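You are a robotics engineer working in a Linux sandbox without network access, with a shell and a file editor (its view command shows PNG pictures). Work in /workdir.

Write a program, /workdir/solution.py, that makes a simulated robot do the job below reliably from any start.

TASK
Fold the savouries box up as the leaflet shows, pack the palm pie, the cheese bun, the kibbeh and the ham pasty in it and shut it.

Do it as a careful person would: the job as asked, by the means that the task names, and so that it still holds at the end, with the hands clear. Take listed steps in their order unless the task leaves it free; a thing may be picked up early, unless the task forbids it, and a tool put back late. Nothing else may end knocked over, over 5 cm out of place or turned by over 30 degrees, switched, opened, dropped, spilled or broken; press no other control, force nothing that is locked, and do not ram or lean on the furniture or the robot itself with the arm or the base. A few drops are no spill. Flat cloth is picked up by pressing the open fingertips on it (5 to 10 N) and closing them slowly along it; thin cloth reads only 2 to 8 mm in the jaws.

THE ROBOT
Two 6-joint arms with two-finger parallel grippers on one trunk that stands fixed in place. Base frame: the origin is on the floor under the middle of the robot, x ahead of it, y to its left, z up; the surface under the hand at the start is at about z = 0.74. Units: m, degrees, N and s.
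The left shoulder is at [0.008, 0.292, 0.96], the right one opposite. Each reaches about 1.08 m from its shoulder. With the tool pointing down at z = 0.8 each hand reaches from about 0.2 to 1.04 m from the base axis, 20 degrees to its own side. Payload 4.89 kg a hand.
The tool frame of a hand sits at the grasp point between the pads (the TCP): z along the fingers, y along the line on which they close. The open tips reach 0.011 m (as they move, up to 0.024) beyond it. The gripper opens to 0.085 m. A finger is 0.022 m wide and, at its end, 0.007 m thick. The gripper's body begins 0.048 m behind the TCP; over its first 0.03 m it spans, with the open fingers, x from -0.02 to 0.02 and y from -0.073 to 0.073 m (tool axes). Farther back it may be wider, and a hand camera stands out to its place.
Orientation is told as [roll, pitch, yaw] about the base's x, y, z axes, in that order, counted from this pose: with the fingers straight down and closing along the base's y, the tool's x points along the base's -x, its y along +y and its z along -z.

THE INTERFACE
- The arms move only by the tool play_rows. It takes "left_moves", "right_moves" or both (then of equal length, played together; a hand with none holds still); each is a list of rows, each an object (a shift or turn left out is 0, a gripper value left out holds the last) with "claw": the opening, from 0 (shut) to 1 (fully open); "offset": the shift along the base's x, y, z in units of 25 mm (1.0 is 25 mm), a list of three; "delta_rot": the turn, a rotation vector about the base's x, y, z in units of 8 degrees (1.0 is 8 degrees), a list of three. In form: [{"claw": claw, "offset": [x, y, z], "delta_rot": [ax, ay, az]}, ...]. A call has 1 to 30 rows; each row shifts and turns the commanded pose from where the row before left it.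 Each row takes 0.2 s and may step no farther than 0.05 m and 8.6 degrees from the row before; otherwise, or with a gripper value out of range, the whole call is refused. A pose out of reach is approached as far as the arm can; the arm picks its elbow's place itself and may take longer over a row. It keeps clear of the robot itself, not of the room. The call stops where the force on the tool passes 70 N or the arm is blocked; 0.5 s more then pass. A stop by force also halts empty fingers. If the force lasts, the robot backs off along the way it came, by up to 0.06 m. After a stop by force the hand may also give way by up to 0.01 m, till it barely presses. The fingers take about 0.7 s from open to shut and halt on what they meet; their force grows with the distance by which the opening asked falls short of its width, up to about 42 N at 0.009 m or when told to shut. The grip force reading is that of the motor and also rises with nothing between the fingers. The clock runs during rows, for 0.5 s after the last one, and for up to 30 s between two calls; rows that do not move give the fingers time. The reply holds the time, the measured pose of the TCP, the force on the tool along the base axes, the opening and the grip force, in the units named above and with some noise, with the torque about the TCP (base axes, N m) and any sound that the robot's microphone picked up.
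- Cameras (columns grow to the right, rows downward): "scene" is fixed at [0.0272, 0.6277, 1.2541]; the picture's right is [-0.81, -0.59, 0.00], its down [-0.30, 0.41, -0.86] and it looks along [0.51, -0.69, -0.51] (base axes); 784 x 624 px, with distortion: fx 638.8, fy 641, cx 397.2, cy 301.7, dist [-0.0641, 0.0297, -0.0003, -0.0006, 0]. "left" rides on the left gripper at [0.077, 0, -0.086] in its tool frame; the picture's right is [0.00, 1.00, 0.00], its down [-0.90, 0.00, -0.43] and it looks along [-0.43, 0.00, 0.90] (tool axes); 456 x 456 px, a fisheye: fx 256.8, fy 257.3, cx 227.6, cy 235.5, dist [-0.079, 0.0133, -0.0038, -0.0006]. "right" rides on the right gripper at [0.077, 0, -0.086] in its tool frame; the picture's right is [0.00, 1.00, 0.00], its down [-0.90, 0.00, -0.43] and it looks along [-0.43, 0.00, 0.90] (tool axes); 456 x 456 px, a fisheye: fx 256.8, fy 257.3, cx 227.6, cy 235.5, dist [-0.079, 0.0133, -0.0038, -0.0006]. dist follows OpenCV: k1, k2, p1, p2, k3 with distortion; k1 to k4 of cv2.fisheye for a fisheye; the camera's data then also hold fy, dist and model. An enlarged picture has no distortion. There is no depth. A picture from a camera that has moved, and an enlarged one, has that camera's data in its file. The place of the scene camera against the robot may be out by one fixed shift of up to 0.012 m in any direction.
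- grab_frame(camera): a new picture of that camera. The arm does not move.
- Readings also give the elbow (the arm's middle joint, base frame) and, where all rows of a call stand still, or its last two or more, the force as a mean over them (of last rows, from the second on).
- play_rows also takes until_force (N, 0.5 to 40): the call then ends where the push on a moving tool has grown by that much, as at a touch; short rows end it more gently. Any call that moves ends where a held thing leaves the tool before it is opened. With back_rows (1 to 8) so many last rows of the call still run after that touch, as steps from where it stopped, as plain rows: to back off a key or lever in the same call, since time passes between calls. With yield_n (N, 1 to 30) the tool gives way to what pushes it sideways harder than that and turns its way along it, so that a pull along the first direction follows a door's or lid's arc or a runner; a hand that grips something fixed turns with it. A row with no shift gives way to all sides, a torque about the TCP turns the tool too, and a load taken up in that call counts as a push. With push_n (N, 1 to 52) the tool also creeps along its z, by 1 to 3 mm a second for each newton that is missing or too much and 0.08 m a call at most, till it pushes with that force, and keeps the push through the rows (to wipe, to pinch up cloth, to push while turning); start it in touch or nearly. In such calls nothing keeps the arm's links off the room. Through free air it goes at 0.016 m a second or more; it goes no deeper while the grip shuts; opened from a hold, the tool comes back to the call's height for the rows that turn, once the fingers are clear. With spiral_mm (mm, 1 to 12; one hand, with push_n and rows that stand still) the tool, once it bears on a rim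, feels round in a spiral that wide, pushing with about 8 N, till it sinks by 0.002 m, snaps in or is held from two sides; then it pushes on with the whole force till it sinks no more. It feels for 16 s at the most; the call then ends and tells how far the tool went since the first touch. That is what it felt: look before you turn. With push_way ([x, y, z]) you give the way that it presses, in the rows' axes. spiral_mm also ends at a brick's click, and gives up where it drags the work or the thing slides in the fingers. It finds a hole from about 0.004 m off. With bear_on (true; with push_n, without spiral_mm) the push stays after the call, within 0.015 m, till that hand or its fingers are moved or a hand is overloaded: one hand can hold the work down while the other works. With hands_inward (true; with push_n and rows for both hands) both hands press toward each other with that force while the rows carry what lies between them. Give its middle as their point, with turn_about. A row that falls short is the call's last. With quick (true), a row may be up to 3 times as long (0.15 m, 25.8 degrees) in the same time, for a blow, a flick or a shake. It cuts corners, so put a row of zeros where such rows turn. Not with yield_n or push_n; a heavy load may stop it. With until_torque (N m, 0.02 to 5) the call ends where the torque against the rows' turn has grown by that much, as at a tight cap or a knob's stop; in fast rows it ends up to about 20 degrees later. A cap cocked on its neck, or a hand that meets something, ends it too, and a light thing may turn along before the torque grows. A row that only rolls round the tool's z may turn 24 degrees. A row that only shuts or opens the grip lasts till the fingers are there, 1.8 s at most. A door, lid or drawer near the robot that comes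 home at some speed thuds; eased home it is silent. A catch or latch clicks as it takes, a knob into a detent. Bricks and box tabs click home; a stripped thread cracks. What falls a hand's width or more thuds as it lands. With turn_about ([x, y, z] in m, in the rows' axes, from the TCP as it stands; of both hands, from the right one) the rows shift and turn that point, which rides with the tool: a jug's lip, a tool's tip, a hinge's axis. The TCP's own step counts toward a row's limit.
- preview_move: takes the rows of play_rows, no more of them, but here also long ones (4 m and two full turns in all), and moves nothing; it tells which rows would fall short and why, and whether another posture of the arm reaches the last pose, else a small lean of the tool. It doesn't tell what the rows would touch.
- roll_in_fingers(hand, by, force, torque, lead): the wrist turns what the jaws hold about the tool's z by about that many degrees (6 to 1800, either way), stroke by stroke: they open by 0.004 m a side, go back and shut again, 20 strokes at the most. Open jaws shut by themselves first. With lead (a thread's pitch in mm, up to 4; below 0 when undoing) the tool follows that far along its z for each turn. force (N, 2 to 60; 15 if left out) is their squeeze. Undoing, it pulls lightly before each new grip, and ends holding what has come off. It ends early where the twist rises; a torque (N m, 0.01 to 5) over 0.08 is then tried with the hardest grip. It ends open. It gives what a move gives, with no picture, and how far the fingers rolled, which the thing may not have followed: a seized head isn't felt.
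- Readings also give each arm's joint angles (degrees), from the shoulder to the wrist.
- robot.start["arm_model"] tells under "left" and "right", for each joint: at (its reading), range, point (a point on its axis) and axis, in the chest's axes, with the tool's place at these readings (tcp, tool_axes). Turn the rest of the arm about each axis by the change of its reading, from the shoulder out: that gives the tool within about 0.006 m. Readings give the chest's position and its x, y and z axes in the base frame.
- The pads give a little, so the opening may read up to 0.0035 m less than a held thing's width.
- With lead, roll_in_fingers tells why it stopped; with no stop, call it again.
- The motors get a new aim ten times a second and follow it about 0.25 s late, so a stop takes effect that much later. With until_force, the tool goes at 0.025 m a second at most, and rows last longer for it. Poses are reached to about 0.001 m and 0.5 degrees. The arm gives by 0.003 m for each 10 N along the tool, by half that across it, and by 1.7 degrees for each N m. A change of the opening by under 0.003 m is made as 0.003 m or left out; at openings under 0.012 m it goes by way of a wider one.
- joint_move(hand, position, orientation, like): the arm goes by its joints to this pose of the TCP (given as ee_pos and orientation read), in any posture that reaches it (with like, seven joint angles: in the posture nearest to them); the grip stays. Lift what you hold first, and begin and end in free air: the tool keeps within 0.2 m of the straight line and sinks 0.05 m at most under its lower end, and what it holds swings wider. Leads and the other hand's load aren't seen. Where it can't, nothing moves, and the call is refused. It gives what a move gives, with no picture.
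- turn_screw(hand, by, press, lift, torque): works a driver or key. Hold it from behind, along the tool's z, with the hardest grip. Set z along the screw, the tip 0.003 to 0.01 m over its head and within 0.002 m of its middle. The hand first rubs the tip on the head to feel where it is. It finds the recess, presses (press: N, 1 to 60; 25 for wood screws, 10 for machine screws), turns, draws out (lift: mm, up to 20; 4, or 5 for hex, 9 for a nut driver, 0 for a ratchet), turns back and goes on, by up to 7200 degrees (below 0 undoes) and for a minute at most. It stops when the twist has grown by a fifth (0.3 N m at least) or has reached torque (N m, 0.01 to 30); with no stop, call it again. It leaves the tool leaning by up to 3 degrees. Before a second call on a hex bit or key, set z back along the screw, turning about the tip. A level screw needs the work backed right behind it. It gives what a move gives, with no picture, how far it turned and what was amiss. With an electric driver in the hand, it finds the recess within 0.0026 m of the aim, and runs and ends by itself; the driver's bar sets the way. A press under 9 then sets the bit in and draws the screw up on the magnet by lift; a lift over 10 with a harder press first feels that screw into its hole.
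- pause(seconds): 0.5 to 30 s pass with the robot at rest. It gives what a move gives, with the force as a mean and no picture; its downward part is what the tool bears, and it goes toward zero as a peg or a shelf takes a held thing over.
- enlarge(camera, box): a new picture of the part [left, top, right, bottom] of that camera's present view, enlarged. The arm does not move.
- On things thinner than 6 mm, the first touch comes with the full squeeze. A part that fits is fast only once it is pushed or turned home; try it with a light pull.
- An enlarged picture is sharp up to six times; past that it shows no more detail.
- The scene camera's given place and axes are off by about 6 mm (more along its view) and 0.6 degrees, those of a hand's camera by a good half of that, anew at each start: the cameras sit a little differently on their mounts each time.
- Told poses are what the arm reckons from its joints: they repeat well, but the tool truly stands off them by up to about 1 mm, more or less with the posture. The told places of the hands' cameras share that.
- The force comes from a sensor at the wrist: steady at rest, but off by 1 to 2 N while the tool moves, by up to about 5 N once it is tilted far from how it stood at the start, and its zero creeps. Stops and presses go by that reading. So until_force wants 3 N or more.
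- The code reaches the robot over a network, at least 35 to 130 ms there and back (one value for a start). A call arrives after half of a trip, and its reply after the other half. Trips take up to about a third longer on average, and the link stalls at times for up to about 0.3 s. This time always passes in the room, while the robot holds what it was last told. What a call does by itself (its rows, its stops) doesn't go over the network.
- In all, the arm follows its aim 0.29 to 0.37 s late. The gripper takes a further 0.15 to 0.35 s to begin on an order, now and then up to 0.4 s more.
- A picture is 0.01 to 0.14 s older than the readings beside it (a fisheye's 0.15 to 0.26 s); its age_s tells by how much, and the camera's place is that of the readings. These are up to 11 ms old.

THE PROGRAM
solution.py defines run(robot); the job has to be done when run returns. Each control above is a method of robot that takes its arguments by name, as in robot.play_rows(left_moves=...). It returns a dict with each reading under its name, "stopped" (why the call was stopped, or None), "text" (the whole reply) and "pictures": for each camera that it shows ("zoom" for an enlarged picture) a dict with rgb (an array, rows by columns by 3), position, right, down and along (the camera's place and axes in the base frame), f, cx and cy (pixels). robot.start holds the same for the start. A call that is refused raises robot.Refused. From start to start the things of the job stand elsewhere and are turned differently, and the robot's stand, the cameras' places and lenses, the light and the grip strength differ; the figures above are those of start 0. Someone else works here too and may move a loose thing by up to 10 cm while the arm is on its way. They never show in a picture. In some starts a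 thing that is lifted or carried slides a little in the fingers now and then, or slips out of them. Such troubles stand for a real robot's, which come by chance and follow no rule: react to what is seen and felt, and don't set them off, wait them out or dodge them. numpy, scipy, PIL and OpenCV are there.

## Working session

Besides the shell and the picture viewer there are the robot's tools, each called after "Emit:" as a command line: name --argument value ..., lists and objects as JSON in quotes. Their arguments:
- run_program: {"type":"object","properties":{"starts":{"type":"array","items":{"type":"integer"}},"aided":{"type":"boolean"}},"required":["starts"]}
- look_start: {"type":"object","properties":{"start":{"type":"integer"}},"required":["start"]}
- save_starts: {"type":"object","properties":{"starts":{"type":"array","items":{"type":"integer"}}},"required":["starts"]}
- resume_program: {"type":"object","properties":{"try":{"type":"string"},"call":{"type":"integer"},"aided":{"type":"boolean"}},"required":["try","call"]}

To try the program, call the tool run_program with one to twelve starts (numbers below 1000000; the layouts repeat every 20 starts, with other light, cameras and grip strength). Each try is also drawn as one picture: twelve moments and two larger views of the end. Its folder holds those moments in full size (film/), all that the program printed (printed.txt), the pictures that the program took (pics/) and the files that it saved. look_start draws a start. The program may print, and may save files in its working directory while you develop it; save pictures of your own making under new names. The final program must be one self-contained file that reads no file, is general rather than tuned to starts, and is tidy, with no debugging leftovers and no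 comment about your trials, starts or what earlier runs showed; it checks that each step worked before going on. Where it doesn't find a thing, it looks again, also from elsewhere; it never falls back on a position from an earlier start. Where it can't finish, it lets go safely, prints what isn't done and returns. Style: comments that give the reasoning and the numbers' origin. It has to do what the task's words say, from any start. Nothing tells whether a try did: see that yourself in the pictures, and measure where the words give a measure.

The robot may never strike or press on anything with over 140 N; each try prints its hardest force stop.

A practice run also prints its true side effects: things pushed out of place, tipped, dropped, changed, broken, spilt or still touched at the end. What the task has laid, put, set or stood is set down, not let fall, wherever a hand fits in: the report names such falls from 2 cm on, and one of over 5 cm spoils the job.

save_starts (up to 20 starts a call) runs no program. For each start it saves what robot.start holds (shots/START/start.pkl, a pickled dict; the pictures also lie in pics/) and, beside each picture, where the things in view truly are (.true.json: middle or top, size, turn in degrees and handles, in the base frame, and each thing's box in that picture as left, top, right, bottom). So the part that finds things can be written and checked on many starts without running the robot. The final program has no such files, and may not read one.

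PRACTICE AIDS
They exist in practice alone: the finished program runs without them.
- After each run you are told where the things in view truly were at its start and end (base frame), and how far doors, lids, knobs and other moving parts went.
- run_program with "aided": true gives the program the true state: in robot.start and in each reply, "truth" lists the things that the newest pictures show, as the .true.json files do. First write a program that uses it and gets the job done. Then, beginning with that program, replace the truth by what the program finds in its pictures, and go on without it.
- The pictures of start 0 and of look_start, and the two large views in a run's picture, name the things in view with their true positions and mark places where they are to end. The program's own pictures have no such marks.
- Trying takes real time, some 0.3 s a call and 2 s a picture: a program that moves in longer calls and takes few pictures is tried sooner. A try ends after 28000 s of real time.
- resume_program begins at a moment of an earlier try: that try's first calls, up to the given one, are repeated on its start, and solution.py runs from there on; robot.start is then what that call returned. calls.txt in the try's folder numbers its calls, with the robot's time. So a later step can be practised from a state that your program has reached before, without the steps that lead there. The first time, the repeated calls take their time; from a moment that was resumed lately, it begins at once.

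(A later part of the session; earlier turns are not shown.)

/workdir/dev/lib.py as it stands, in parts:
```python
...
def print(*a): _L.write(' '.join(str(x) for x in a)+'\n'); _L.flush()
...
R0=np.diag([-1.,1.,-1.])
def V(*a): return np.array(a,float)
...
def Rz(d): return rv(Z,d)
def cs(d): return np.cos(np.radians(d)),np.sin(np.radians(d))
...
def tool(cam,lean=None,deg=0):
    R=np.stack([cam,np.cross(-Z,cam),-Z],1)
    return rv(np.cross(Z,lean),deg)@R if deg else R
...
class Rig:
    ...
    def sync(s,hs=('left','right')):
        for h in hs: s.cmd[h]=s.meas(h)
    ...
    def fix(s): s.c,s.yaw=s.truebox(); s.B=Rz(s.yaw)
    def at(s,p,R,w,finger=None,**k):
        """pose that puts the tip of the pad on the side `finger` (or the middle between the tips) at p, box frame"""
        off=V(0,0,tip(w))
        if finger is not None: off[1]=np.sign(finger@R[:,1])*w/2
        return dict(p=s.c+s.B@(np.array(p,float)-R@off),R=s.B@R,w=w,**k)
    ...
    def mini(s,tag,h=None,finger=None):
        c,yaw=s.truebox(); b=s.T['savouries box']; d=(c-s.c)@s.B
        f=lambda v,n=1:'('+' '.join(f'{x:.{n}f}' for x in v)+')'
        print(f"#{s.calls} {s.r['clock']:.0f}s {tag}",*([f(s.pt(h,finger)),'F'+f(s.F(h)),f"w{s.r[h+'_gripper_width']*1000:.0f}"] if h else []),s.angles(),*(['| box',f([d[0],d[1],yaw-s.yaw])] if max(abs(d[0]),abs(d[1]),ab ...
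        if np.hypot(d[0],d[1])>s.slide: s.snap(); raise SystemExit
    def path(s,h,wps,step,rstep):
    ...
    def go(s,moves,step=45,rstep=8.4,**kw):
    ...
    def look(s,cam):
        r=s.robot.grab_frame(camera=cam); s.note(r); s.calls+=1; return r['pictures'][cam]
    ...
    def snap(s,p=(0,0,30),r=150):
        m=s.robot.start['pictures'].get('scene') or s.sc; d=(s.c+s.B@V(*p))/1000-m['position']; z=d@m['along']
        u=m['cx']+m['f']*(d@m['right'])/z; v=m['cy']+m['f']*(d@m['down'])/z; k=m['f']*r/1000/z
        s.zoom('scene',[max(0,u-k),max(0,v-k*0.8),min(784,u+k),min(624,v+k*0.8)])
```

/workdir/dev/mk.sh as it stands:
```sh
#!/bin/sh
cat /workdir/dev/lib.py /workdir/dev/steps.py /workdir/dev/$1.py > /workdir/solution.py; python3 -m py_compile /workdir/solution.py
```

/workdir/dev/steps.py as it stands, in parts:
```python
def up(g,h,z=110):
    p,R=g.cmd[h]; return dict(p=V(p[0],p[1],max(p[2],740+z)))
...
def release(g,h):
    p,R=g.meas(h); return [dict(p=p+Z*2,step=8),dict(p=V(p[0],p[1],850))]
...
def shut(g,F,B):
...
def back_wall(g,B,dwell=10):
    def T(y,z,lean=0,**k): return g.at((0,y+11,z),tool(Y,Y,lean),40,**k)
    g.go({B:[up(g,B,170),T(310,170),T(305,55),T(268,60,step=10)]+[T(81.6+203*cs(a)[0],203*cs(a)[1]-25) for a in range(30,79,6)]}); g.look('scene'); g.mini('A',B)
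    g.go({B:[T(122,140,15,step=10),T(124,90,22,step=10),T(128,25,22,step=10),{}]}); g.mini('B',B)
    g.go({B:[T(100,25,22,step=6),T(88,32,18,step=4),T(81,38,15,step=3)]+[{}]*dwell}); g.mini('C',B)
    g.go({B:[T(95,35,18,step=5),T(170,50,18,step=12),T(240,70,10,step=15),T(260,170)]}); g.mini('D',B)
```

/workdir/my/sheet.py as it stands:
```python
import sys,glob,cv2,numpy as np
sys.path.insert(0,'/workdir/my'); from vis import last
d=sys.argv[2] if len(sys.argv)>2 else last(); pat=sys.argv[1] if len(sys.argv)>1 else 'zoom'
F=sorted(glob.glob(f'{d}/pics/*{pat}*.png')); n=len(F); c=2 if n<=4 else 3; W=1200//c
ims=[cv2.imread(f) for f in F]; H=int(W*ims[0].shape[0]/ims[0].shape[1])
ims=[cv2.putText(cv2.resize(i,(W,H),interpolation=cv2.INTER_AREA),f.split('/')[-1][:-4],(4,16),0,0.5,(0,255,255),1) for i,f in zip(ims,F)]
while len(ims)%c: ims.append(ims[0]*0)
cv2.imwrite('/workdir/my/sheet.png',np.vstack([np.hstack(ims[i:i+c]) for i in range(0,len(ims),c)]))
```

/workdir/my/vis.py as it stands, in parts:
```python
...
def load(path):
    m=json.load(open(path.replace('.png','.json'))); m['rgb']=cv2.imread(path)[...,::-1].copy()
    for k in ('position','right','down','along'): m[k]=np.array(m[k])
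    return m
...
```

```bash
cd /workdir; d=$(ls -d runs/*|tail -1); echo $d; cat $d/log.txt; tail -1 $d/calls.txt; python3 my/sheet.py
```

```text
runs/039_start13
   ! hands 13 mm apart in row 13/32
#3 236s right lid wing peak (41.0 240.3 7.8) F(2.4 -0.4 9.5) w48 FW=90 IW=86 LBE=90 LLW=84 LS=91 RBE=91 RLW=172 RS=91 WT=93 
   ! hands 13 mm apart in row 0/8
#4 239s right lid wing rest RLW=101 
    100.6
   ! hands 13 mm apart in row 16/35
#6 247s left lid wing peak (-38.1 239.8 8.2) F(-3.3 -1.0 13.7) w47 LLW=172 
   ! hands 13 mm apart in row 1/8
#7 250s left lid wing rest LLW=100 
    100.4
#9 256s FL edge (0.2 332.2 1.0) F(0.6 15.2 0.1) w48  
     hold F [-4.5 -7.4 38.1]
#10 259s FL lifted (0.2 324.5 25.4) F(-0.3 13.0 4.0) w48 LF=33 
#11 264s FL peak (0.5 282.7 37.9) F(0.1 2.7 1.8) w47 LF=99 
#12 266s FL rest LF=48 
#13 266s   
#16 272s hold (-0.4 -0.4 5.1) F(-2.6 -2.2 32.3) w0  | box (-0.3 -1.3 -0.1) 
#18 275s lid edge (-0.2 289.1 3.0) F(-0.9 13.8 3.9) w86 LF=85 
#19 279s lid a (-0.1 277.2 70.2) F(-0.1 4.0 -0.1) w85 BW=10 lid=12 LF=62 
#20 282s lid b (-0.4 218.8 156.0) F(0.0 3.0 0.9) w85 BW=37 lid=15 LF=51 
   ! hands 2 mm apart in row 8/10
   ! left hand out of reach, approached as far as the arm can: row 9 (row 9: the arm would meet the other arm; short by 0.006 m and 0.0 degrees)
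106 284.2 s play_rows
Traceback (most recent call last):
  File "/workdir/my/sheet.py", line 5, in <module>
    ims=[cv2.imread(f) for f in F]; H=int(W*ims[0].shape[0]/ims[0].shape[1])
                                            ~~~^^^
IndexError: list index out of range
```

```bash
cd /workdir; cat > dev/e22.py <<'E'
def run(robot):
    g=Rig(robot); g.sc=g.look('scene'); g.fix(); F,B='right','left'
    R=tool(-X,Y,6)
    def P(a): c,s=cs(a); return g.at((0,81.6+208*c+1.5*s,2+208*s-np.interp(a,[0,10,30,90],[0,0,3,12])),R,85,Y)
    g.go({B:[P(a) for a in range(54,79,6)]+[{}]}); g.mini('lid c',B,Y)
    g.go({B:[P(a) for a in np.arange(70,24,-9)]+[dict(d=Y*30),dict(d=Z*100)]}); g.mini('lid rest',B,Y)
    back_wall(g,B)
    g.go({F:release(g,F)}); g.sync([F]); g.look('scene'); g.fix(); g.mini('free')
    shut(g,F,B)
    g.snap((0,0,60),140); g.look('scene'); g.mini('end',B)
E
sed -i 's/T(305,55),T(268,60,step=10)/T(325,40),T(275,45,step=10)/' dev/steps.py; dev/mk.sh e22
```

```text
(no output)
```

Emit:
resume_program --try "039_start13" --call 105 --aided true

```text
start 13: the program ran to its end; ended at 357 s after 31 calls; force stops 0; side effects: none; picture: runs/040_start13/film.png
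truly, at the start (base frame, m): savouries box middle [0.572, 0.192, 0.741], turned -9.0 degrees; palm pie middle [0.542, -0.215, 0.758], turned -3.0 degrees; savouries box inside top [0.572, 0.193, 0.743], turned -9.0 degrees; cheese bun middle [0.625, -0.219, 0.758], turned -3.0 degrees; kibbeh middle [0.546, -0.131, 0.758], turned 77.0 degrees; ham pasty middle [0.629, -0.135, 0.755], turned 97.0 degrees; savouries box front wall middle [0.555, 0.085, 0.741], turned to -0.0 degrees (shut 90.0, open 0.0); savouries box wall top middle [0.55, 0.055, 0.741], turned to -0.0 degrees (shut 90.0, open 0.0); savouries box left side middle [0.465, 0.209, 0.741], turned to -0.0 degrees (shut 90.0, open 0.0); savouries box left front ear middle [0.448, 0.102, 0.741], turned to -0.0 degrees (shut 90.0, open 0.0); savouries box inner wall middle [0.546, 0.026, 0.741], turned to -0.0 degrees (shut 90.0, open 0.0); savouries box right side middle [0.679, 0.174, 0.741], turned to -0.0 degrees (shut 90.0, open 0.0); savouries box right front ear middle [0.662, 0.068, 0.741], turned to -0.0 degrees (shut 90.0, open 0.0); savouries box back wall middle [0.589, 0.298, 0.741], turned to -0.0 degrees (shut 90.0, open 0.0); savouries box left back ear middle [0.482, 0.315, 0.741], turned to 0.0 degrees (shut 90.0, open 0.0); small baking tray middle [0.586, -0.175, 0.744], turned -3.0 degrees
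truly, at the end (base frame, m): savouries box middle [0.57, 0.184, 0.742], turned -9.0 degrees; palm pie middle [0.542, -0.215, 0.758], turned -3.0 degrees; cheese bun middle [0.625, -0.219, 0.758], turned -3.0 degrees; kibbeh middle [0.546, -0.131, 0.758], turned 77.0 degrees; ham pasty middle [0.629, -0.135, 0.755], turned 97.0 degrees; savouries box wall top middle [0.557, 0.107, 0.794], turned to 93.3 degrees (shut 90.0, open 0.0); savouries box back wall middle [0.583, 0.266, 0.768], turned to 87.7 degrees (shut 90.0, open 0.0); savouries box right back ear middle [0.634, 0.253, 0.768], turned to 89.5 degrees (shut 90.0, open 0.0); savouries box left back ear middle [0.532, 0.27, 0.767], turned to 89.5 degrees (shut 90.0, open 0.0); savouries box lid flap middle [0.558, 0.115, 0.772], turned to 87.1 degrees (shut 90.0, open 0.0); savouries box front wall middle [0.556, 0.104, 0.768], turned to 89.5 degrees (shut 90.0, open 0.0); savouries box lid middle [0.571, 0.191, 0.794], turned to 92.7 degrees (shut 90.0, open 0.0); savouries box inner wall middle [0.558, 0.111, 0.768], turned to 85.9 degrees (shut 90.0, open 0.0); savouries box right lid wing middle [0.643, 0.176, 0.774], turned to 99.9 degrees (shut 90.0, open 0.0); savouries box left lid wing middle [0.498, 0.2, 0.774], turned to 99.8 degrees (shut 90.0, open 0.0); savouries box right side middle [0.65, 0.171, 0.768], turned to 90.6 degrees (shut 90.0, open 0.0)
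truly, parts that move: savouries box front wall turns from 90 (shut) to 0 (open) degrees: -0 at the start, -0 to 89.7 on the way, 89.5 at the end; savouries box wall top turns from 90 (shut) to 0 (open) degrees: -0 at the start, -0 to 93.4 on the way, 93.3 at the end; savouries box left side turns from 90 (shut) to 0 (open) degrees: -0 at the start, -0 to 91.2 on the way, 91.1 at the end; savouries box left front ear turns from 90 (shut) to 0 (open) degrees: -0 at the start, -0 to -0 on the way, -0 at the end; savouries box inner wall turns from 90 (shut) to 0 (open) degrees: -0 at the start, -0 to 85.9 on the way, 85.9 at the end; savouries box right side turns from 90 (shut) to 0 (open) degrees: -0 at the start, -0 to 90.7 on the way, 90.6 at the end; savouries box right front ear turns from 90 (shut) to 0 (open) degrees: -0 at the start, -0 to -0 on the way, -0 at the end; savouries box back wall turns from 90 (shut) to 0 (open) degrees: -0 at the start, -0.1 to 90.5 on the way, 87.7 at the end
```

```bash
cd /workdir; d=$(ls -d runs/*|tail -1); echo $d; cat $d/log.txt; tail -1 $d/calls.txt; python3 my/sheet.py
```

```text
runs/040_start13
#2 284s lid c (-0.2 125.9 195.0) F(-0.6 1.1 0.6) w85 BW=46 FW=90 IW=86 LBE=90 LLW=100 LS=91 lid=41 LF=50 RBE=91 RLW=100 RS=91 WT=93 
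#3 288s lid rest (0.5 299.9 186.3) F(0.1 0.6 -0.8) w84 BW=14 lid=15 LF=49 
#5 294s A (0.7 134.3 172.6) F(0.4 1.1 -0.4) w40 BW=51 lid=37 
#6 299s B (0.9 139.6 23.5) F(0.8 1.2 -0.9) w40 BW=39 lid=49 
#7 304s C (0.7 93.4 35.4) F(0.0 4.3 -3.4) w40 BW=90 lid=20 LF=46 
#8 309s D (1.0 271.3 168.8) F(-0.3 0.2 -0.3) w40 BW=41 lid=26 
#10 310s free  
#11 313s hold (0.1 -93.3 37.0) F(-1.0 -1.2 1.7) w70  
#14 322s s0 (1.5 113.0 39.1) F(0.4 1.7 -3.4) w85 BW=85 lid=37 
#15 324s s1 (1.5 83.7 39.1) F(0.2 1.8 -3.2) w85 BW=90 lid=48 tilt 1
#16 326s 58 (1.5 84.2 38.7) F(0.3 1.7 -2.3) w85 lid=57 
#17 328s 66 (1.9 84.6 39.0) F(0.6 0.4 -0.6) w85 lid=65 
#18 330s F out (-0.9 -115.2 85.4) F(-0.7 -0.0 0.0) w70  
#19 334s tuck (-0.1 -81.0 55.8) F(-0.2 -2.9 5.5) w70 BW=89 lid=67 LF=100 
#21 337s 77 (1.3 84.3 39.7) F(1.3 1.7 1.3) w85 lid=76 LF=103 
#22 338s rear off (1.0 88.2 39.3) F(1.9 1.4 1.5) w85 BW=87 lid=79 LF=99 
#23 341s F off (-0.4 -100.6 108.2) F(-0.5 -0.5 0.4) w70 LF=93 RBE=90 | box (0.3 -3.4 -0.2) 
#24 343s 86 (1.6 88.4 38.6) F(0.5 0.4 0.9) w85 lid=88 LF=90 | box (0.7 -4.3 0.0) 
#25 346s F press (0.1 -55.9 60.1) F(0.1 -0.8 2.0) w70 lid=92 LF=88 | box (0.6 -4.8 -0.3) 
#26 348s B off (0.0 -55.8 59.9) F(-0.2 -0.3 1.1) w70  | box (0.6 -4.8 -0.3) 
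#27 349s F press (-0.2 -55.8 57.1) F(-0.1 0.1 2.5) w70  | box (0.6 -4.8 -0.3) 
#28 351s F off (-0.7 -116.1 162.9) F(-0.5 0.1 1.3) w70  | box (0.6 -4.8 -0.3) 
#29 357s 5 s (-0.7 -115.9 162.9) F(-0.5 -0.2 1.4) w70  | box (0.6 -4.8 -0.3) 
#31 357s end (1.4 117.1 145.0) F(0.3 0.1 -1.4) w85  | box (0.6 -4.8 -0.3) 
136 357.0 s grab_frame
```

```bash
cd /workdir
cp dev/steps.py dev/steps_040.py
```

```text
(no output)
```

View /workdir/my/sheet.png

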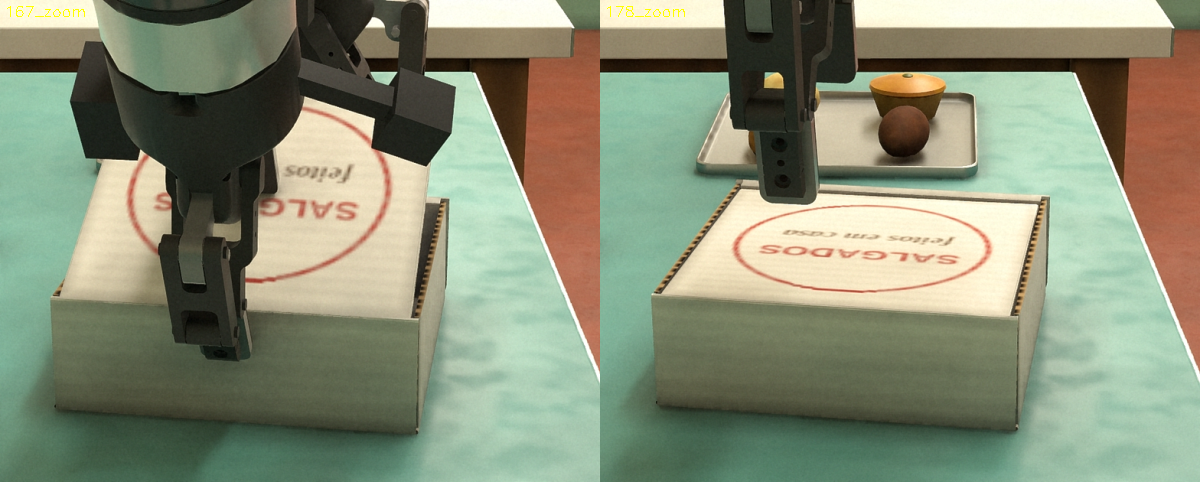

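```bash
cd /workdir; cat > my/lay.py <<'E'
import json,glob,numpy as np,cv2,pickle
def things(k):
    T={}
    for f in sorted(glob.glob(f'/workdir/shots/{k}/pics/*.true.json')):
        d=json.load(open(f))
        for t in (d if isinstance(d,list) else d.get('things',d)): T[t['name']]=t
    return T
half=[(76,-193.5),(79,-141),(82.5,-135),(82.5,-82),(85,-82),(85,-137),(123,-137),(133,-117),(135,-78),(135,78),(133,117),(123,137),(85,137),(85,82),(82.5,82),(82.5,135),(77,135),(77,140),(92,145),(110,163),(125,188),(125,262),(77,282),(77,288),(73,288),(63,333)]
OUT=np.array(half+[(-x,y) for x,y in half[::-1]])
def R(a): a=np.radians(a); return np.array([[np.cos(a),-np.sin(a)],[np.sin(a),np.cos(a)]])
if __name__=='__main__':
    ims=[]; names=set()
    for k in range(20):
        T=things(k); im=np.full((400,380,3),255,np.uint8); names|={n for n in T if not n.startswith('savouries box ')}
        px=lambda P:np.int32(np.stack([190-(P[...,1]-100)*0.28,380-P[...,0]*0.3],-1))
        for v in range(-500,801,100): cv2.line(im,tuple(map(int,px(np.array([0,v])))),tuple(map(int,px(np.array([1200,v])))),(225,)*3 if v else (150,)*3)
        for v in range(0,1201,100): cv2.line(im,tuple(map(int,px(np.array([v,-600])))),tuple(map(int,px(np.array([v,800])))),(225,)*3 if v%500 else (150,)*3)
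        b=T['savouries box']; cv2.polylines(im,[px(OUT@R(b['yaw']).T+np.array(b['centre'][:2])*1000)],True,(0,0,0))
        for n,t in T.items():
            if 'size' in t and n not in('savouries box','savouries box inside'):
                s=np.array(t['size'][:2])*500; cv2.polylines(im,[px((np.array([(1,1),(1,-1),(-1,-1),(-1,1)])*s)@R(t['yaw']).T+np.array(t['centre'][:2])*1000)],True,(200,0,0) if 'leaf' in n else (0,0,220))
        for y in (420,-420): cv2.circle(im,tuple(map(int,px(np.array([60,y])))),int(280*.29),(0,160,0))
        cv2.putText(im,f"{k} ({b['centre'][0]:.2f},{b['centre'][1]:.2f}) {b['yaw']:.0f}",(4,14),0,0.5,(0,0,0)); ims.append(im)
    cv2.imwrite('/workdir/my/lay.png',np.vstack([np.hstack(ims[i:i+5]) for i in range(0,20,5)])); print(names)
E
python3 my/lay.py; python3 - <<'E'
import sys,pickle; sys.path.insert(0,'/workdir/my')
import numpy as np,cv2
ims=[cv2.resize(cv2.imread(__import__('glob').glob(f'/workdir/shots/{k}/pics/*scene.png')[0]),(392,312),interpolation=cv2.INTER_AREA) for k in range(20)]
for k,i in enumerate(ims): cv2.putText(i,str(k),(4,20),0,0.7,(0,255,255),2)
cv2.imwrite('/workdir/my/scenes.png',np.vstack([np.hstack(ims[i:i+5]) for i in range(0,20,5)]))
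E
```

```text
{'kibbeh', 'small baking tray', 'ham pasty', 'palm pie', 'savouries box', 'cheese bun'}
```

View /workdir/my/lay.png

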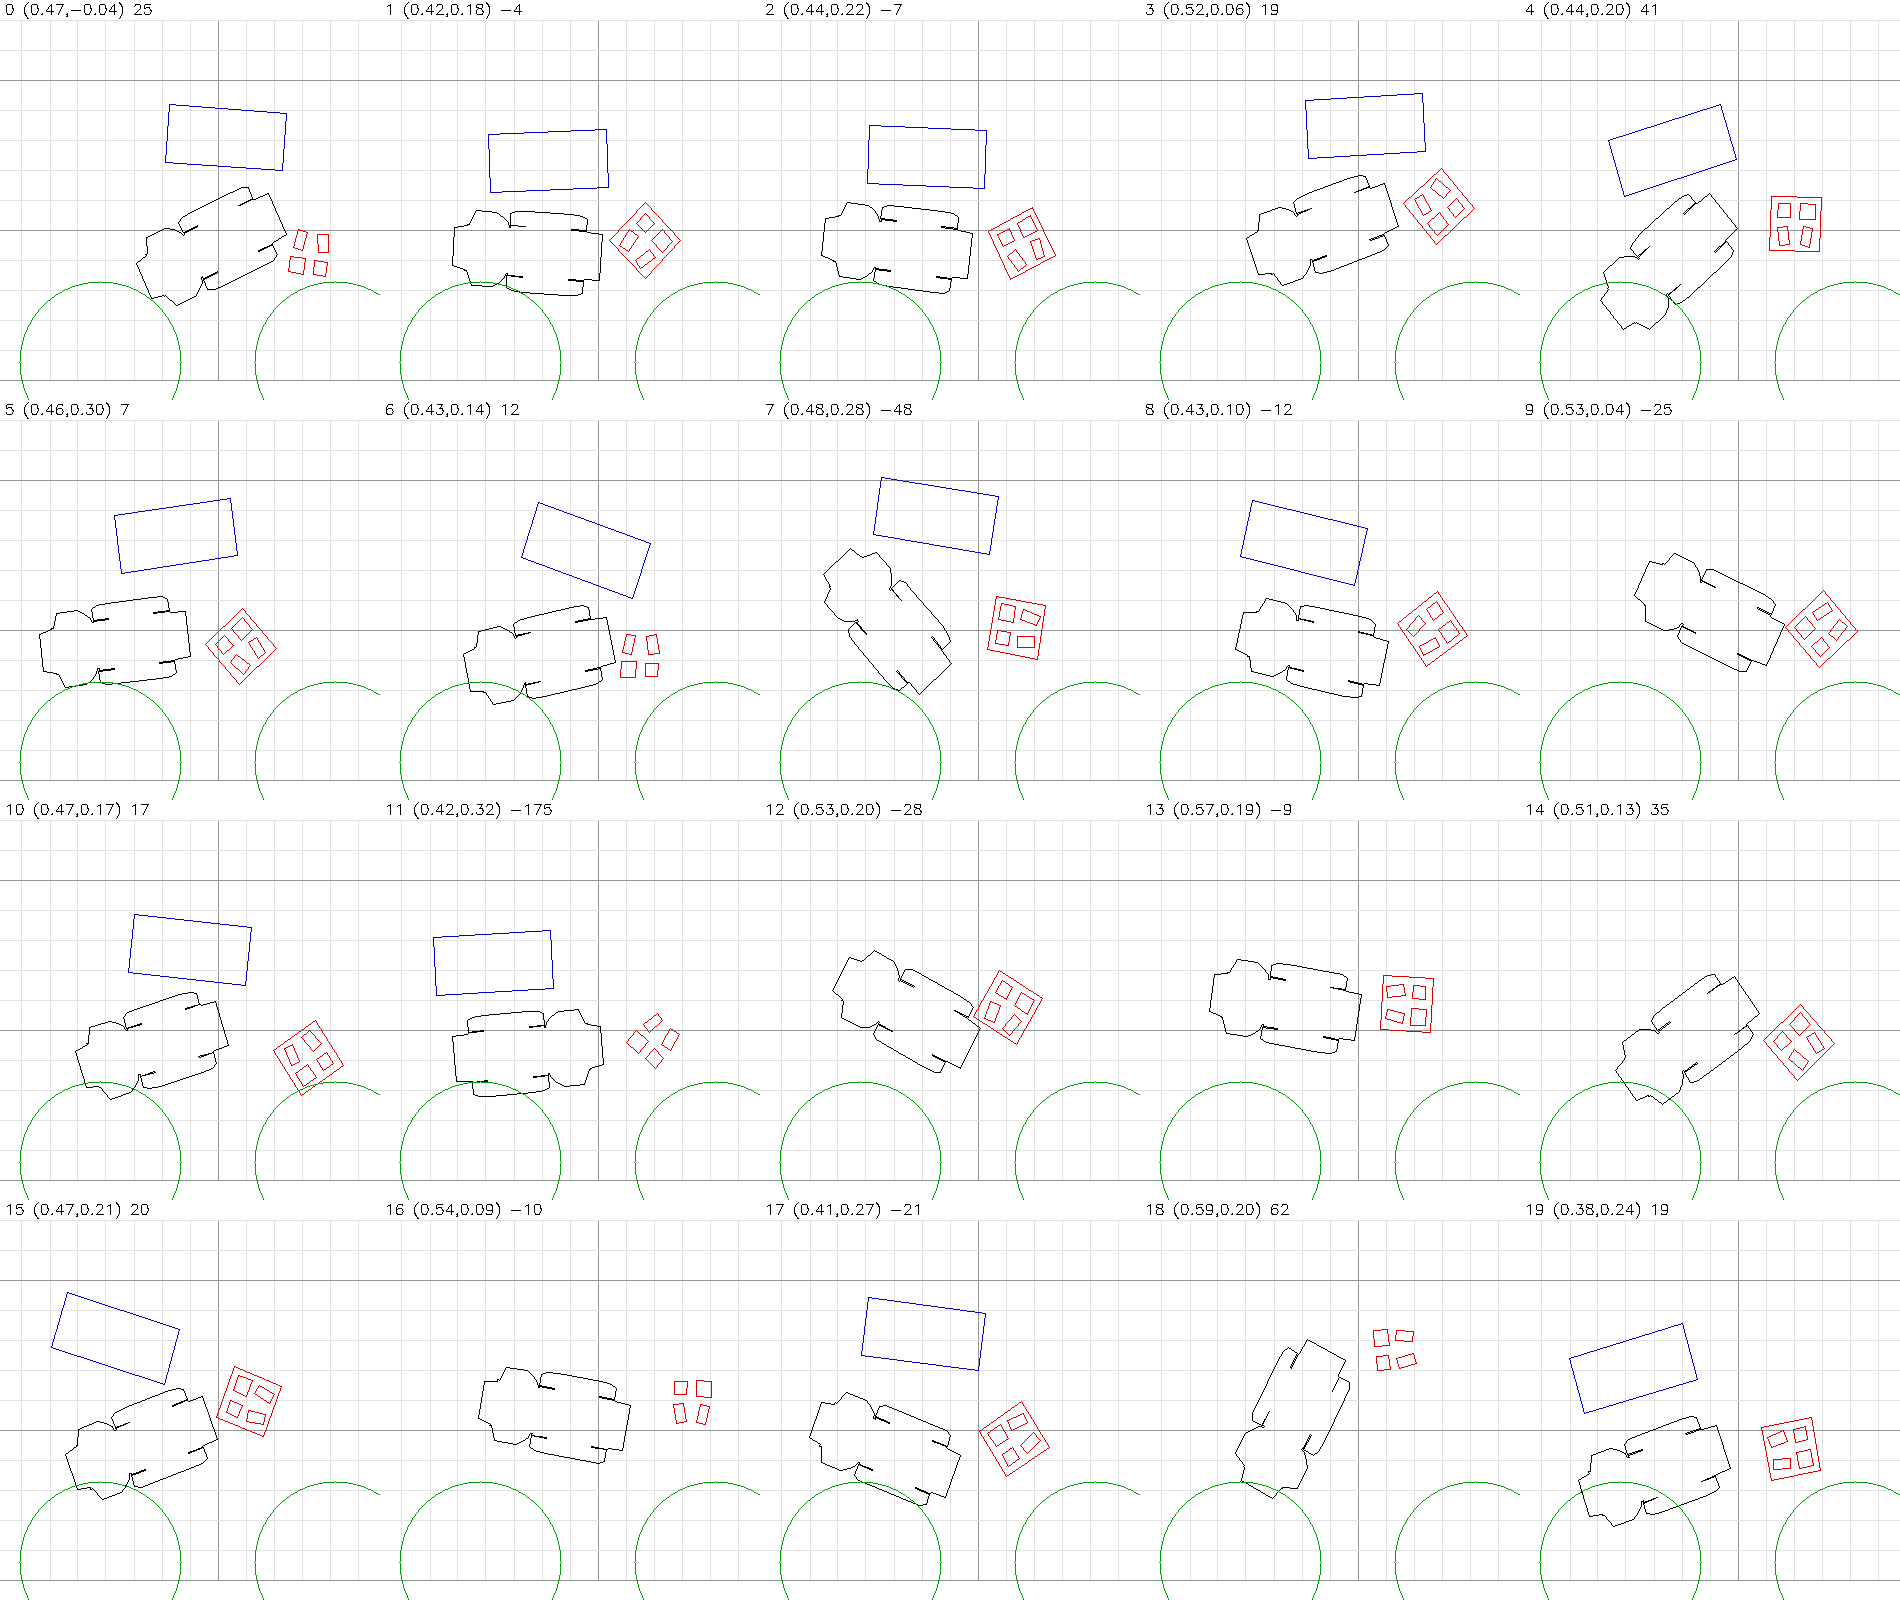

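View /workdir/my/scenes.png

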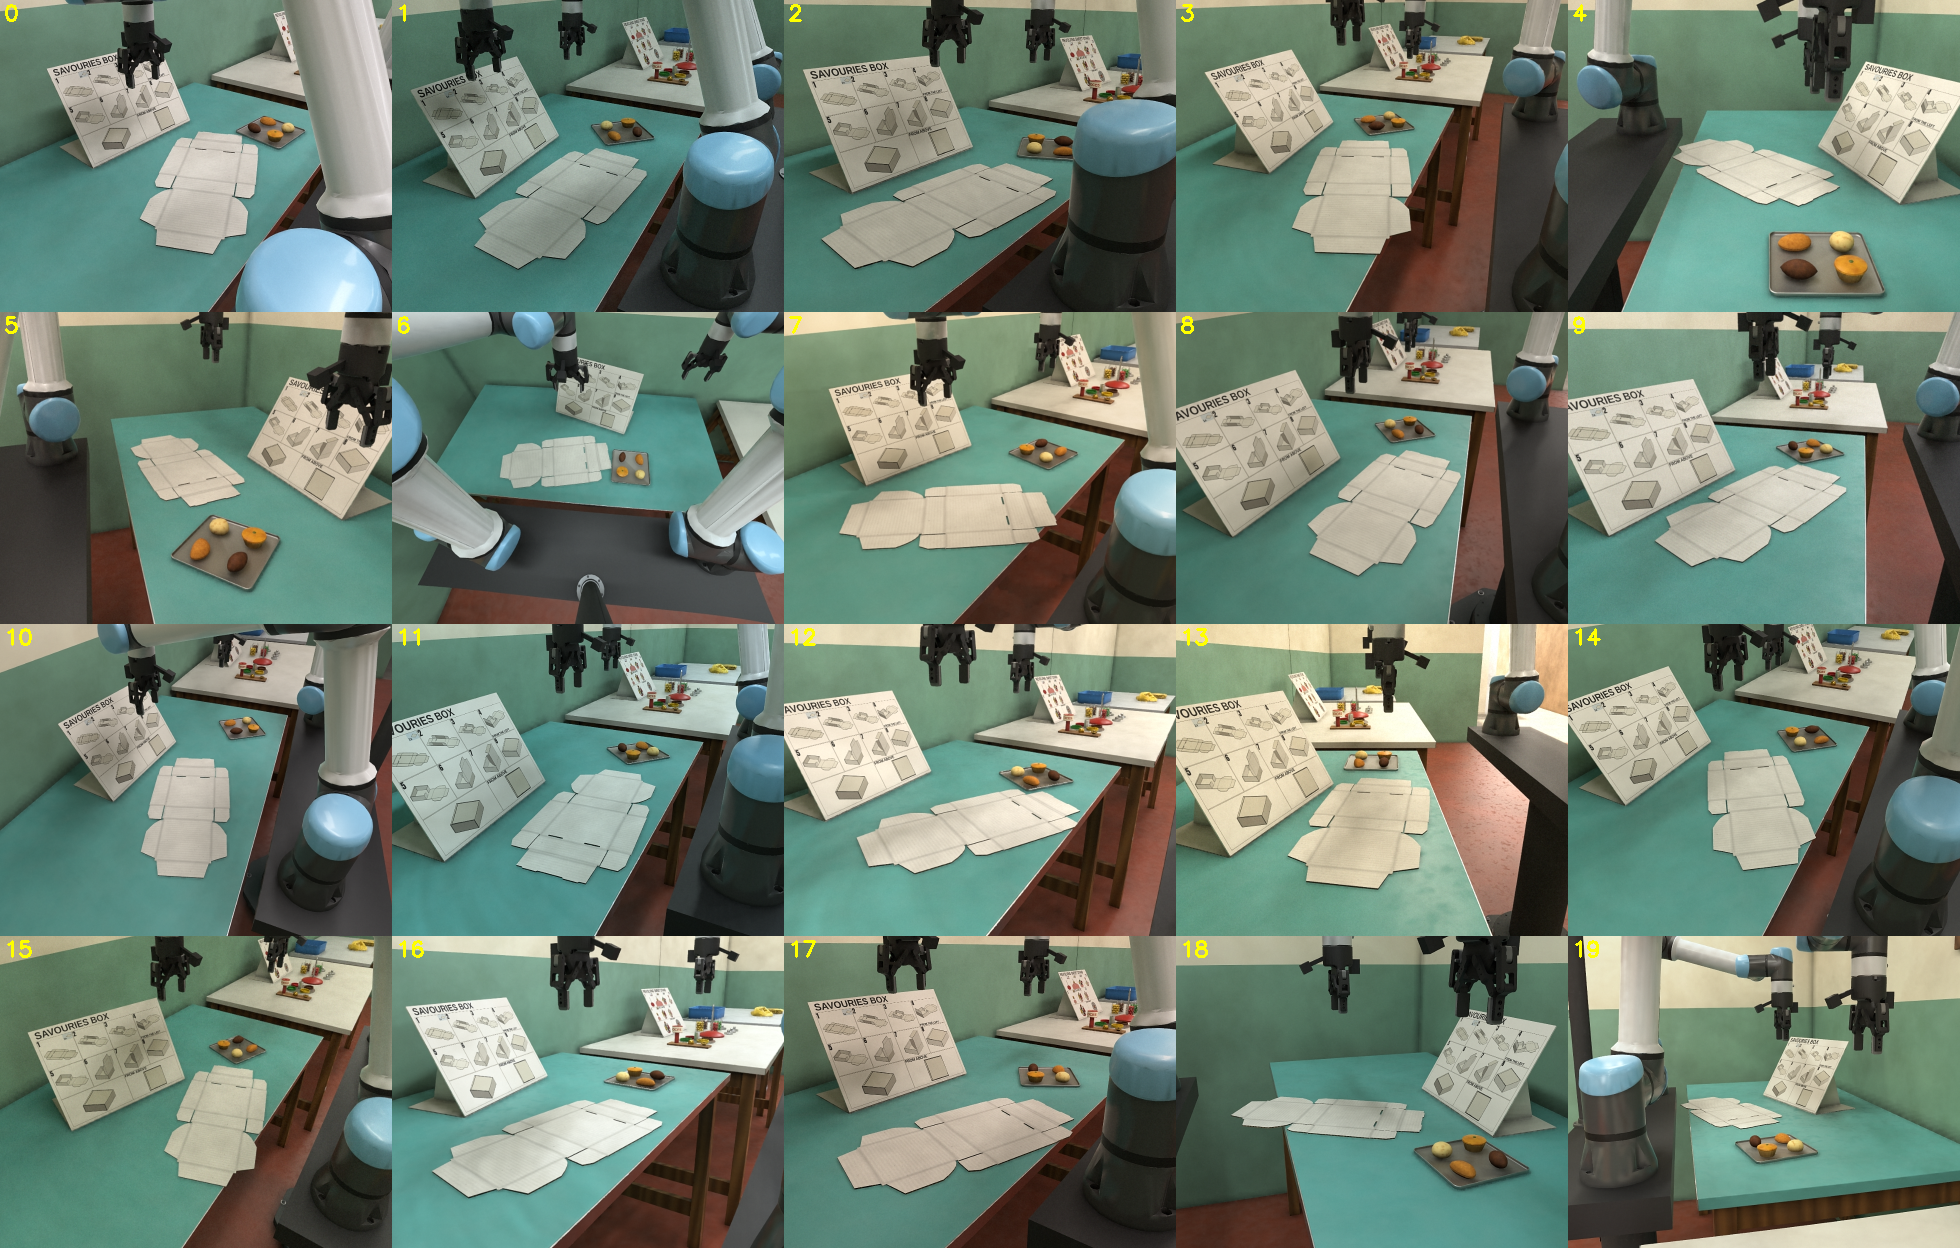

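```bash
cd /workdir; cat > dev/e23.py <<'E'
def preview(g,h,wps):
    p,R=g.cmd[h]; rows=[]
    for w in wps:
        rows.append({'offset':((w['p']-p)/25).tolist(),'delta_rot':(np.degrees(Rot.from_matrix(w['R']@R.T).as_rotvec())/8).tolist()}); p,R=w['p'],w['R']
    return g.robot.preview_move(**{h+'_moves':rows})
def run(robot):
    g=Rig(robot); g.look('scene'); g.fix(); h='left'
    if g.yaw>30:
        def W(x,y,z,R): return dict(p=V(x,y,740+z)-R[:,2]*24,R=R)
        for name,R,z in (('cam+y',tool(Y),2),('cam-x',tool(-X),2),('cam-y',tool(-Y),2),('cam+y lean8',tool(Y,-X,8),2),('cam+y z110',tool(Y),110)):
            out=[]
            for y in (120,240,330,420,540):
                r=preview(g,h,[W(450,y,150,R),W(450,y,z,R),W(120,y,z,R)]); out.append(r['text'][:330] if y==330 else r['text'][r['text'].find('short by'):][:18])
            print(name,out)
    g.slide=999; R=tool(Y); p=V(0,50,3)
    g.go({h:[up(g,h),g.at(p+Z*85,R,85),g.at(p+Z*15,R,85),g.at(p+Z*3,R,85),g.at(p-Z*3,R,85,step=3),{}]}); g.mini('press',h)
    g.go({h:[dict(d=X*30,step=6),{}]}); g.mini('x30',h)
    g.go({h:[dict(R=Rz(-20)@g.cmd[h][1],n=8),{}]}); g.mini('rot',h)
    g.go({h:[dict(d=-Z*4),dict(d=Y*30,step=6),{}]}); g.mini('y30',h)
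    g.go({h:[dict(d=Z*10,step=4),dict(d=Z*60)]}); g.mini('up',h)
E
dev/mk.sh e23
```

```text
(no output)
```

Emit:
run_program --starts '[4,19]' --aided true

```text
start 4: the program ran to its end; ended at 14 s after 32 calls; force stops 0; side effects: none; picture: runs/041_start4/film.png
truly, at the start (base frame, m): savouries box middle [0.436, 0.199, 0.741], turned 41.0 degrees; palm pie middle [0.561, -0.249, 0.758], turned 88.0 degrees; savouries box inside top [0.434, 0.2, 0.743], turned 41.0 degrees; cheese bun middle [0.565, -0.165, 0.758], turned 88.0 degrees; kibbeh middle [0.477, -0.245, 0.758], turned 168.0 degrees; ham pasty middle [0.48, -0.162, 0.755], turned -172.0 degrees; savouries box front wall middle [0.507, 0.117, 0.741], turned to -0.0 degrees (shut 90.0, open 0.0); savouries box wall top middle [0.526, 0.094, 0.741], turned to -0.0 degrees (shut 90.0, open 0.0); savouries box right front ear middle [0.588, 0.189, 0.741], turned to -0.0 degrees (shut 90.0, open 0.0); savouries box inner wall middle [0.546, 0.072, 0.741], turned to -0.0 degrees (shut 90.0, open 0.0); savouries box right side middle [0.517, 0.27, 0.741], turned to -0.0 degrees (shut 90.0, open 0.0); savouries box leaflet middle [0.766, 0.234, 0.873], turned -73.0 degrees; savouries box left front ear middle [0.425, 0.047, 0.741], turned to -0.0 degrees (shut 90.0, open 0.0); savouries box left side middle [0.354, 0.127, 0.741], turned to -0.0 degrees (shut 90.0, open 0.0); small baking tray middle [0.52, -0.205, 0.744], turned 88.0 degrees; savouries box back wall middle [0.364, 0.28, 0.741], turned to -0.0 degrees (shut 90.0, open 0.0)
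truly, at the end (base frame, m): savouries box middle [0.437, 0.236, 0.742], turned 40.0 degrees; palm pie middle [0.561, -0.249, 0.758], turned 88.0 degrees; savouries box inside top [0.436, 0.237, 0.743], turned 40.0 degrees; cheese bun middle [0.565, -0.165, 0.758], turned 88.0 degrees; kibbeh middle [0.477, -0.245, 0.758], turned 168.0 degrees; ham pasty middle [0.48, -0.162, 0.755], turned -172.0 degrees; savouries box back wall middle [0.367, 0.319, 0.741], turned to -0.0 degrees (shut 90.0, open 0.0); savouries box right side middle [0.519, 0.306, 0.742], turned to 0.0 degrees (shut 90.0, open 0.0); savouries box right back ear middle [0.45, 0.388, 0.742], turned to 0.0 degrees (shut 90.0, open 0.0); savouries box left side middle [0.354, 0.166, 0.742], turned to 0.0 degrees (shut 90.0, open 0.0); savouries box left back ear middle [0.285, 0.249, 0.742], turned to 0.0 degrees (shut 90.0, open 0.0); savouries box lid middle [0.301, 0.398, 0.741], turned to 0.0 degrees (shut 90.0, open 0.0); savouries box front wall middle [0.506, 0.153, 0.742], turned to 0.0 degrees (shut 90.0, open 0.0); savouries box right lid wing middle [0.373, 0.463, 0.742], turned to 0.0 degrees (shut 90.0, open 0.0); savouries box left lid wing middle [0.224, 0.338, 0.742], turned to 0.0 degrees (shut 90.0, open 0.0); savouries box wall top middle [0.526, 0.13, 0.742], turned to 0.0 degrees (shut 90.0, open 0.0)
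truly, parts that move: savouries box front wall turns from 90 (shut) to 0 (open) degrees: -0 at the start, -0 to -0 on the way, 0 at the end; savouries box wall top turns from 90 (shut) to 0 (open) degrees: -0 at the start, -0 to -0 on the way, 0 at the end; savouries box right front ear turns from 90 (shut) to 0 (open) degrees: -0 at the start, -0 to -0 on the way, 0 at the end; savouries box inner wall turns from 90 (shut) to 0 (open) degrees: -0 at the start, -0 to -0 on the way, -0 at the end; savouries box right side turns from 90 (shut) to 0 (open) degrees: -0 at the start, -0 to -0 on the way, 0 at the end; savouries box left front ear turns from 90 (shut) to 0 (open) degrees: -0 at the start, -0 to -0 on the way, -0 at the end; savouries box left side turns from 90 (shut) to 0 (open) degrees: -0 at the start, -0 to -0 on the way, 0 at the end; savouries box back wall turns from 90 (shut) to 0 (open) degrees: -0 at the start, -0 to -0 on the way, -0 at the end

start 19: the program ran to its end; ended at 13 s after 7 calls; force stops 0; side effects: none; picture: runs/041_start19/film.png
truly, at the start (base frame, m): savouries box middle [0.381, 0.236, 0.741], turned 19.0 degrees; palm pie middle [0.403, -0.239, 0.758], turned 11.0 degrees; savouries box inside top [0.38, 0.237, 0.743], turned 19.0 degrees; cheese bun middle [0.485, -0.223, 0.758], turned 11.0 degrees; kibbeh middle [0.387, -0.157, 0.758], turned 91.0 degrees; ham pasty middle [0.469, -0.141, 0.755], turned 111.0 degrees; savouries box right front ear middle [0.518, 0.17, 0.741], turned to -0.0 degrees (shut 90.0, open 0.0); savouries box wall top middle [0.426, 0.105, 0.741], turned to -0.0 degrees (shut 90.0, open 0.0); savouries box inner wall middle [0.436, 0.077, 0.741], turned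 to -0.0 degrees (shut 90.0, open 0.0); savouries box front wall middle [0.416, 0.133, 0.741], turned to -0.0 degrees (shut 90.0, open 0.0); savouries box right side middle [0.483, 0.271, 0.741], turned to -0.0 degrees (shut 90.0, open 0.0); savouries box leaflet middle [0.704, 0.374, 0.873], turned -74.0 degrees; savouries box left front ear middle [0.314, 0.098, 0.741], turned to -0.0 degrees (shut 90.0, open 0.0); savouries box right back ear middle [0.447, 0.373, 0.741], turned to 0.0 degrees (shut 90.0, open 0.0); savouries box left side middle [0.279, 0.2, 0.741], turned to -0.0 degrees (shut 90.0, open 0.0); small baking tray middle [0.436, -0.19, 0.744], turned 11.0 degrees
truly, at the end (base frame, m): savouries box middle [0.38, 0.265, 0.742], turned 19.0 degrees; palm pie middle [0.403, -0.239, 0.758], turned 11.0 degrees; savouries box inside top [0.379, 0.267, 0.743], turned 19.0 degrees; cheese bun middle [0.485, -0.223, 0.758], turned 11.0 degrees; kibbeh middle [0.387, -0.157, 0.758], turned 91.0 degrees; ham pasty middle [0.469, -0.141, 0.755], turned 111.0 degrees; savouries box back wall middle [0.345, 0.368, 0.741], turned to -0.0 degrees (shut 90.0, open 0.0); savouries box right side middle [0.482, 0.3, 0.742], turned to 0.0 degrees (shut 90.0, open 0.0); savouries box right back ear middle [0.447, 0.402, 0.742], turned to 0.0 degrees (shut 90.0, open 0.0); savouries box left side middle [0.277, 0.231, 0.742], turned to 0.0 degrees (shut 90.0, open 0.0); savouries box left back ear middle [0.243, 0.332, 0.742], turned to 0.0 degrees (shut 90.0, open 0.0); savouries box lid middle [0.312, 0.465, 0.741], turned to 0.0 degrees (shut 90.0, open 0.0); savouries box front wall middle [0.415, 0.163, 0.742], turned to 0.1 degrees (shut 90.0, open 0.0);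 savouries box right lid wing middle [0.403, 0.5, 0.742], turned to 0.0 degrees (shut 90.0, open 0.0); savouries box right front ear middle [0.517, 0.198, 0.742], turned to 0.0 degrees (shut 90.0, open 0.0); savouries box wall top middle [0.424, 0.134, 0.742], turned to -0.0 degrees (shut 90.0, open 0.0)
truly, parts that move: savouries box right front ear turns from 90 (shut) to 0 (open) degrees: -0 at the start, -0 to -0 on the way, 0 at the end; savouries box wall top turns from 90 (shut) to 0 (open) degrees: -0 at the start, -0 to -0 on the way, -0 at the end; savouries box inner wall turns from 90 (shut) to 0 (open) degrees: -0 at the start, -0 to -0 on the way, -0 at the end; savouries box front wall turns from 90 (shut) to 0 (open) degrees: -0 at the start, -0 to 0.1 on the way, 0.1 at the end; savouries box right side turns from 90 (shut) to 0 (open) degrees: -0 at the start, -0 to -0 on the way, 0 at the end; savouries box left front ear turns from 90 (shut) to 0 (open) degrees: -0 at the start, -0 to -0 on the way, -0 at the end; savouries box right back ear turns from 90 (shut) to 0 (open) degrees: 0 at the start, 0 to 0 on the way, 0 at the end; savouries box left side turns from 90 (shut) to 0 (open) degrees: -0 at the start, -0 to -0 on the way, 0 at the end
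```

```bash
cd /workdir; for d in $(ls -d runs/*|tail -2); do echo $d; cat $d/log.txt; ls -l --time-style=full-iso $d | cut -c35-; done
```

```text
runs/041_start19
#2 4s press (0.0 50.3 2.8) F(-2.5 1.5 10.8) w86  
#3 6s x30 (29.2 50.1 2.6) F(-4.1 -0.9 11.3) w86  | box (6.3 0.1 0.4) 
#4 8s rot (30.4 50.2 2.2) F(0.3 0.1 7.5) w86  | box (6.6 1.1 0.3) 
#5 10s y30 (31.3 78.4 1.8) F(0.0 -7.5 16.3) w88  | box (8.2 27.0 -0.3) 
   ! stopped in row 5 (left hand): the held thing left the tool; the commanded pose is now the measured one
#7 13s up (28.6 80.1 66.3) F(0.3 -0.0 0.1) w85  | box (8.6 28.1 -0.4) 

70-01-01 00:00:00.000000000 +0000 calls.txt
26-12-28 10:39:46.492903438 +0000 film
70-01-01 00:00:00.000000000 +0000 film.png
26-12-28 10:39:39.117426212 +0000 log.txt
26-12-28 10:39:08.954621348 +0000 pics
26-12-28 10:39:07.204514707 +0000 printed.txt
26-12-28 10:39:06.880103665 +0000 solution.py
runs/041_start4
cam+y ['short by 0.113 m a', 'short by 0.147 m a', "left hand would fall short: row 3 (row 3: the arm would meet the robot's body; short by 0.199 m and 0.0 degrees; no clear posture reaches the last pose from here)", 'short by 0.214 m a', 'short by 0.187 m a']
cam-x ['short by 0.059 m a', 'short by 0.147 m a', "left hand would fall short: row 3 (row 3: the arm would meet the robot's body; short by 0.199 m and 0.0 degrees; no clear posture reaches the last pose from here)", 'short by 0.215 m a', 'short by 0.187 m a']
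cam-y ['short by 0.113 m a', 'short by 0.147 m a', "left hand would fall short: row 3 (row 3: the arm would meet the robot's body; short by 0.199 m and 0.0 degrees; no clear posture reaches the last pose from here)", 'short by 0.215 m a', 'short by 0.187 m a']
cam+y lean8 ['short by 0.127 m a', 'short by 0.19 m an', "left hand would fall short: row 3 (row 3: the arm would meet the robot's body; short by 0.242 m and 0.0 degrees; no clear posture reaches the last pose from here)", 'short by 0.256 m a', 'short by 0.227 m a']
cam+y z110 ['h', 'short by 0.044 m a', "left hand would fall short: row 3 (row 3: the arm would meet the robot's body; short by 0.128 m and 0.0 degrees; no clear posture reaches the last pose from here)", 'short by 0.14 m an', 'short by 0.097 m a']
#2 5s press (-0.2 50.2 3.2) F(-0.5 1.5 9.4) w86  
#3 7s x30 (28.4 50.1 2.9) F(-3.8 2.1 9.4) w86  | box (22.7 -0.2 0.1) 
#4 10s rot (29.9 49.7 2.8) F(-1.0 -1.0 8.2) w86  | box (22.7 0.5 -0.1) 
#5 12s y30 (31.0 77.0 2.3) F(-0.5 -6.4 13.6) w87  | box (25.2 25.8 -1.0) 
   ! stopped in row 5 (left hand): the held thing left the tool; the commanded pose is now the measured one
#7 14s up (29.7 79.9 65.6) F(-0.3 0.3 -0.3) w85  | box (25.3 27.3 -1.0) 

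70-01-01 00:00:00.000000000 +0000 calls.txt
26-12-28 10:39:47.552903483 +0000 film
70-01-01 00:00:00.000000000 +0000 film.png
26-12-28 10:39:40.453612598 +0000 log.txt
26-12-28 10:39:07.023929767 +0000 pics
26-12-28 10:39:05.045065392 +0000 printed.txt
26-12-28 10:39:04.728901676 +0000 solution.py
```

```bash
cd /workdir
cat > dev/e24.py <<'E'
def run(robot):
    g=Rig(robot); g.look('scene'); g.look('right'); g.c=V(0,0,740); g.B=np.eye(3); h='right'
    for n,sq in (('palm pie',4),('cheese bun',4),('kibbeh',2),('ham pasty',6)):
        t=g.T[n]; W=t['size'][1]*1000; c=np.array(t['centre'])*1000; a=(t['yaw']+90)%180-90
        R=Rz(a)@R0; P=lambda z,w,**k:g.at((c[0],c[1],z),R,w,**k)
        g.go({h:[up(g,h,150),P(150,W+16),P(60,W+16),P(9,W+16,step=15),{},{}]})
        if n=='palm pie': g.look('right')
        out=[]
        def rd(k): out.append(f"{k}:{g.r[h+'_gripper_width']*1000-W:.1f}/{g.r[h+'_finger_force']:.1f}")
        rd(16)
        for d in np.arange(2,-sq-0.1,-1):
            g.go({h:[dict(w=W+d+3.5)]}); g.go({h:[dict(w=W+d),{},{}]}); rd(f'{d:.0f}')
            if g.r[h+'_finger_force']>9: break
        f0=robot.pause(seconds=0.5)[h+'_force'][2]
        g.go({h:[dict(d=Z*30,step=10)]}); r=robot.pause(seconds=0.5); g.look('right'); rd('up')
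        print(n,W,' '.join(out),'dFz',round(r[h+'_force'][2]-f0,2),'z',g.T[n]['centre'][2],g.T[n]['size'])
        g.go({h:[dict(d=-Z*29,step=10),dict(w=W+16),{},{},{},dict(d=Z*100)]})
E
dev/mk.sh e24
```

```text
(no output)
```

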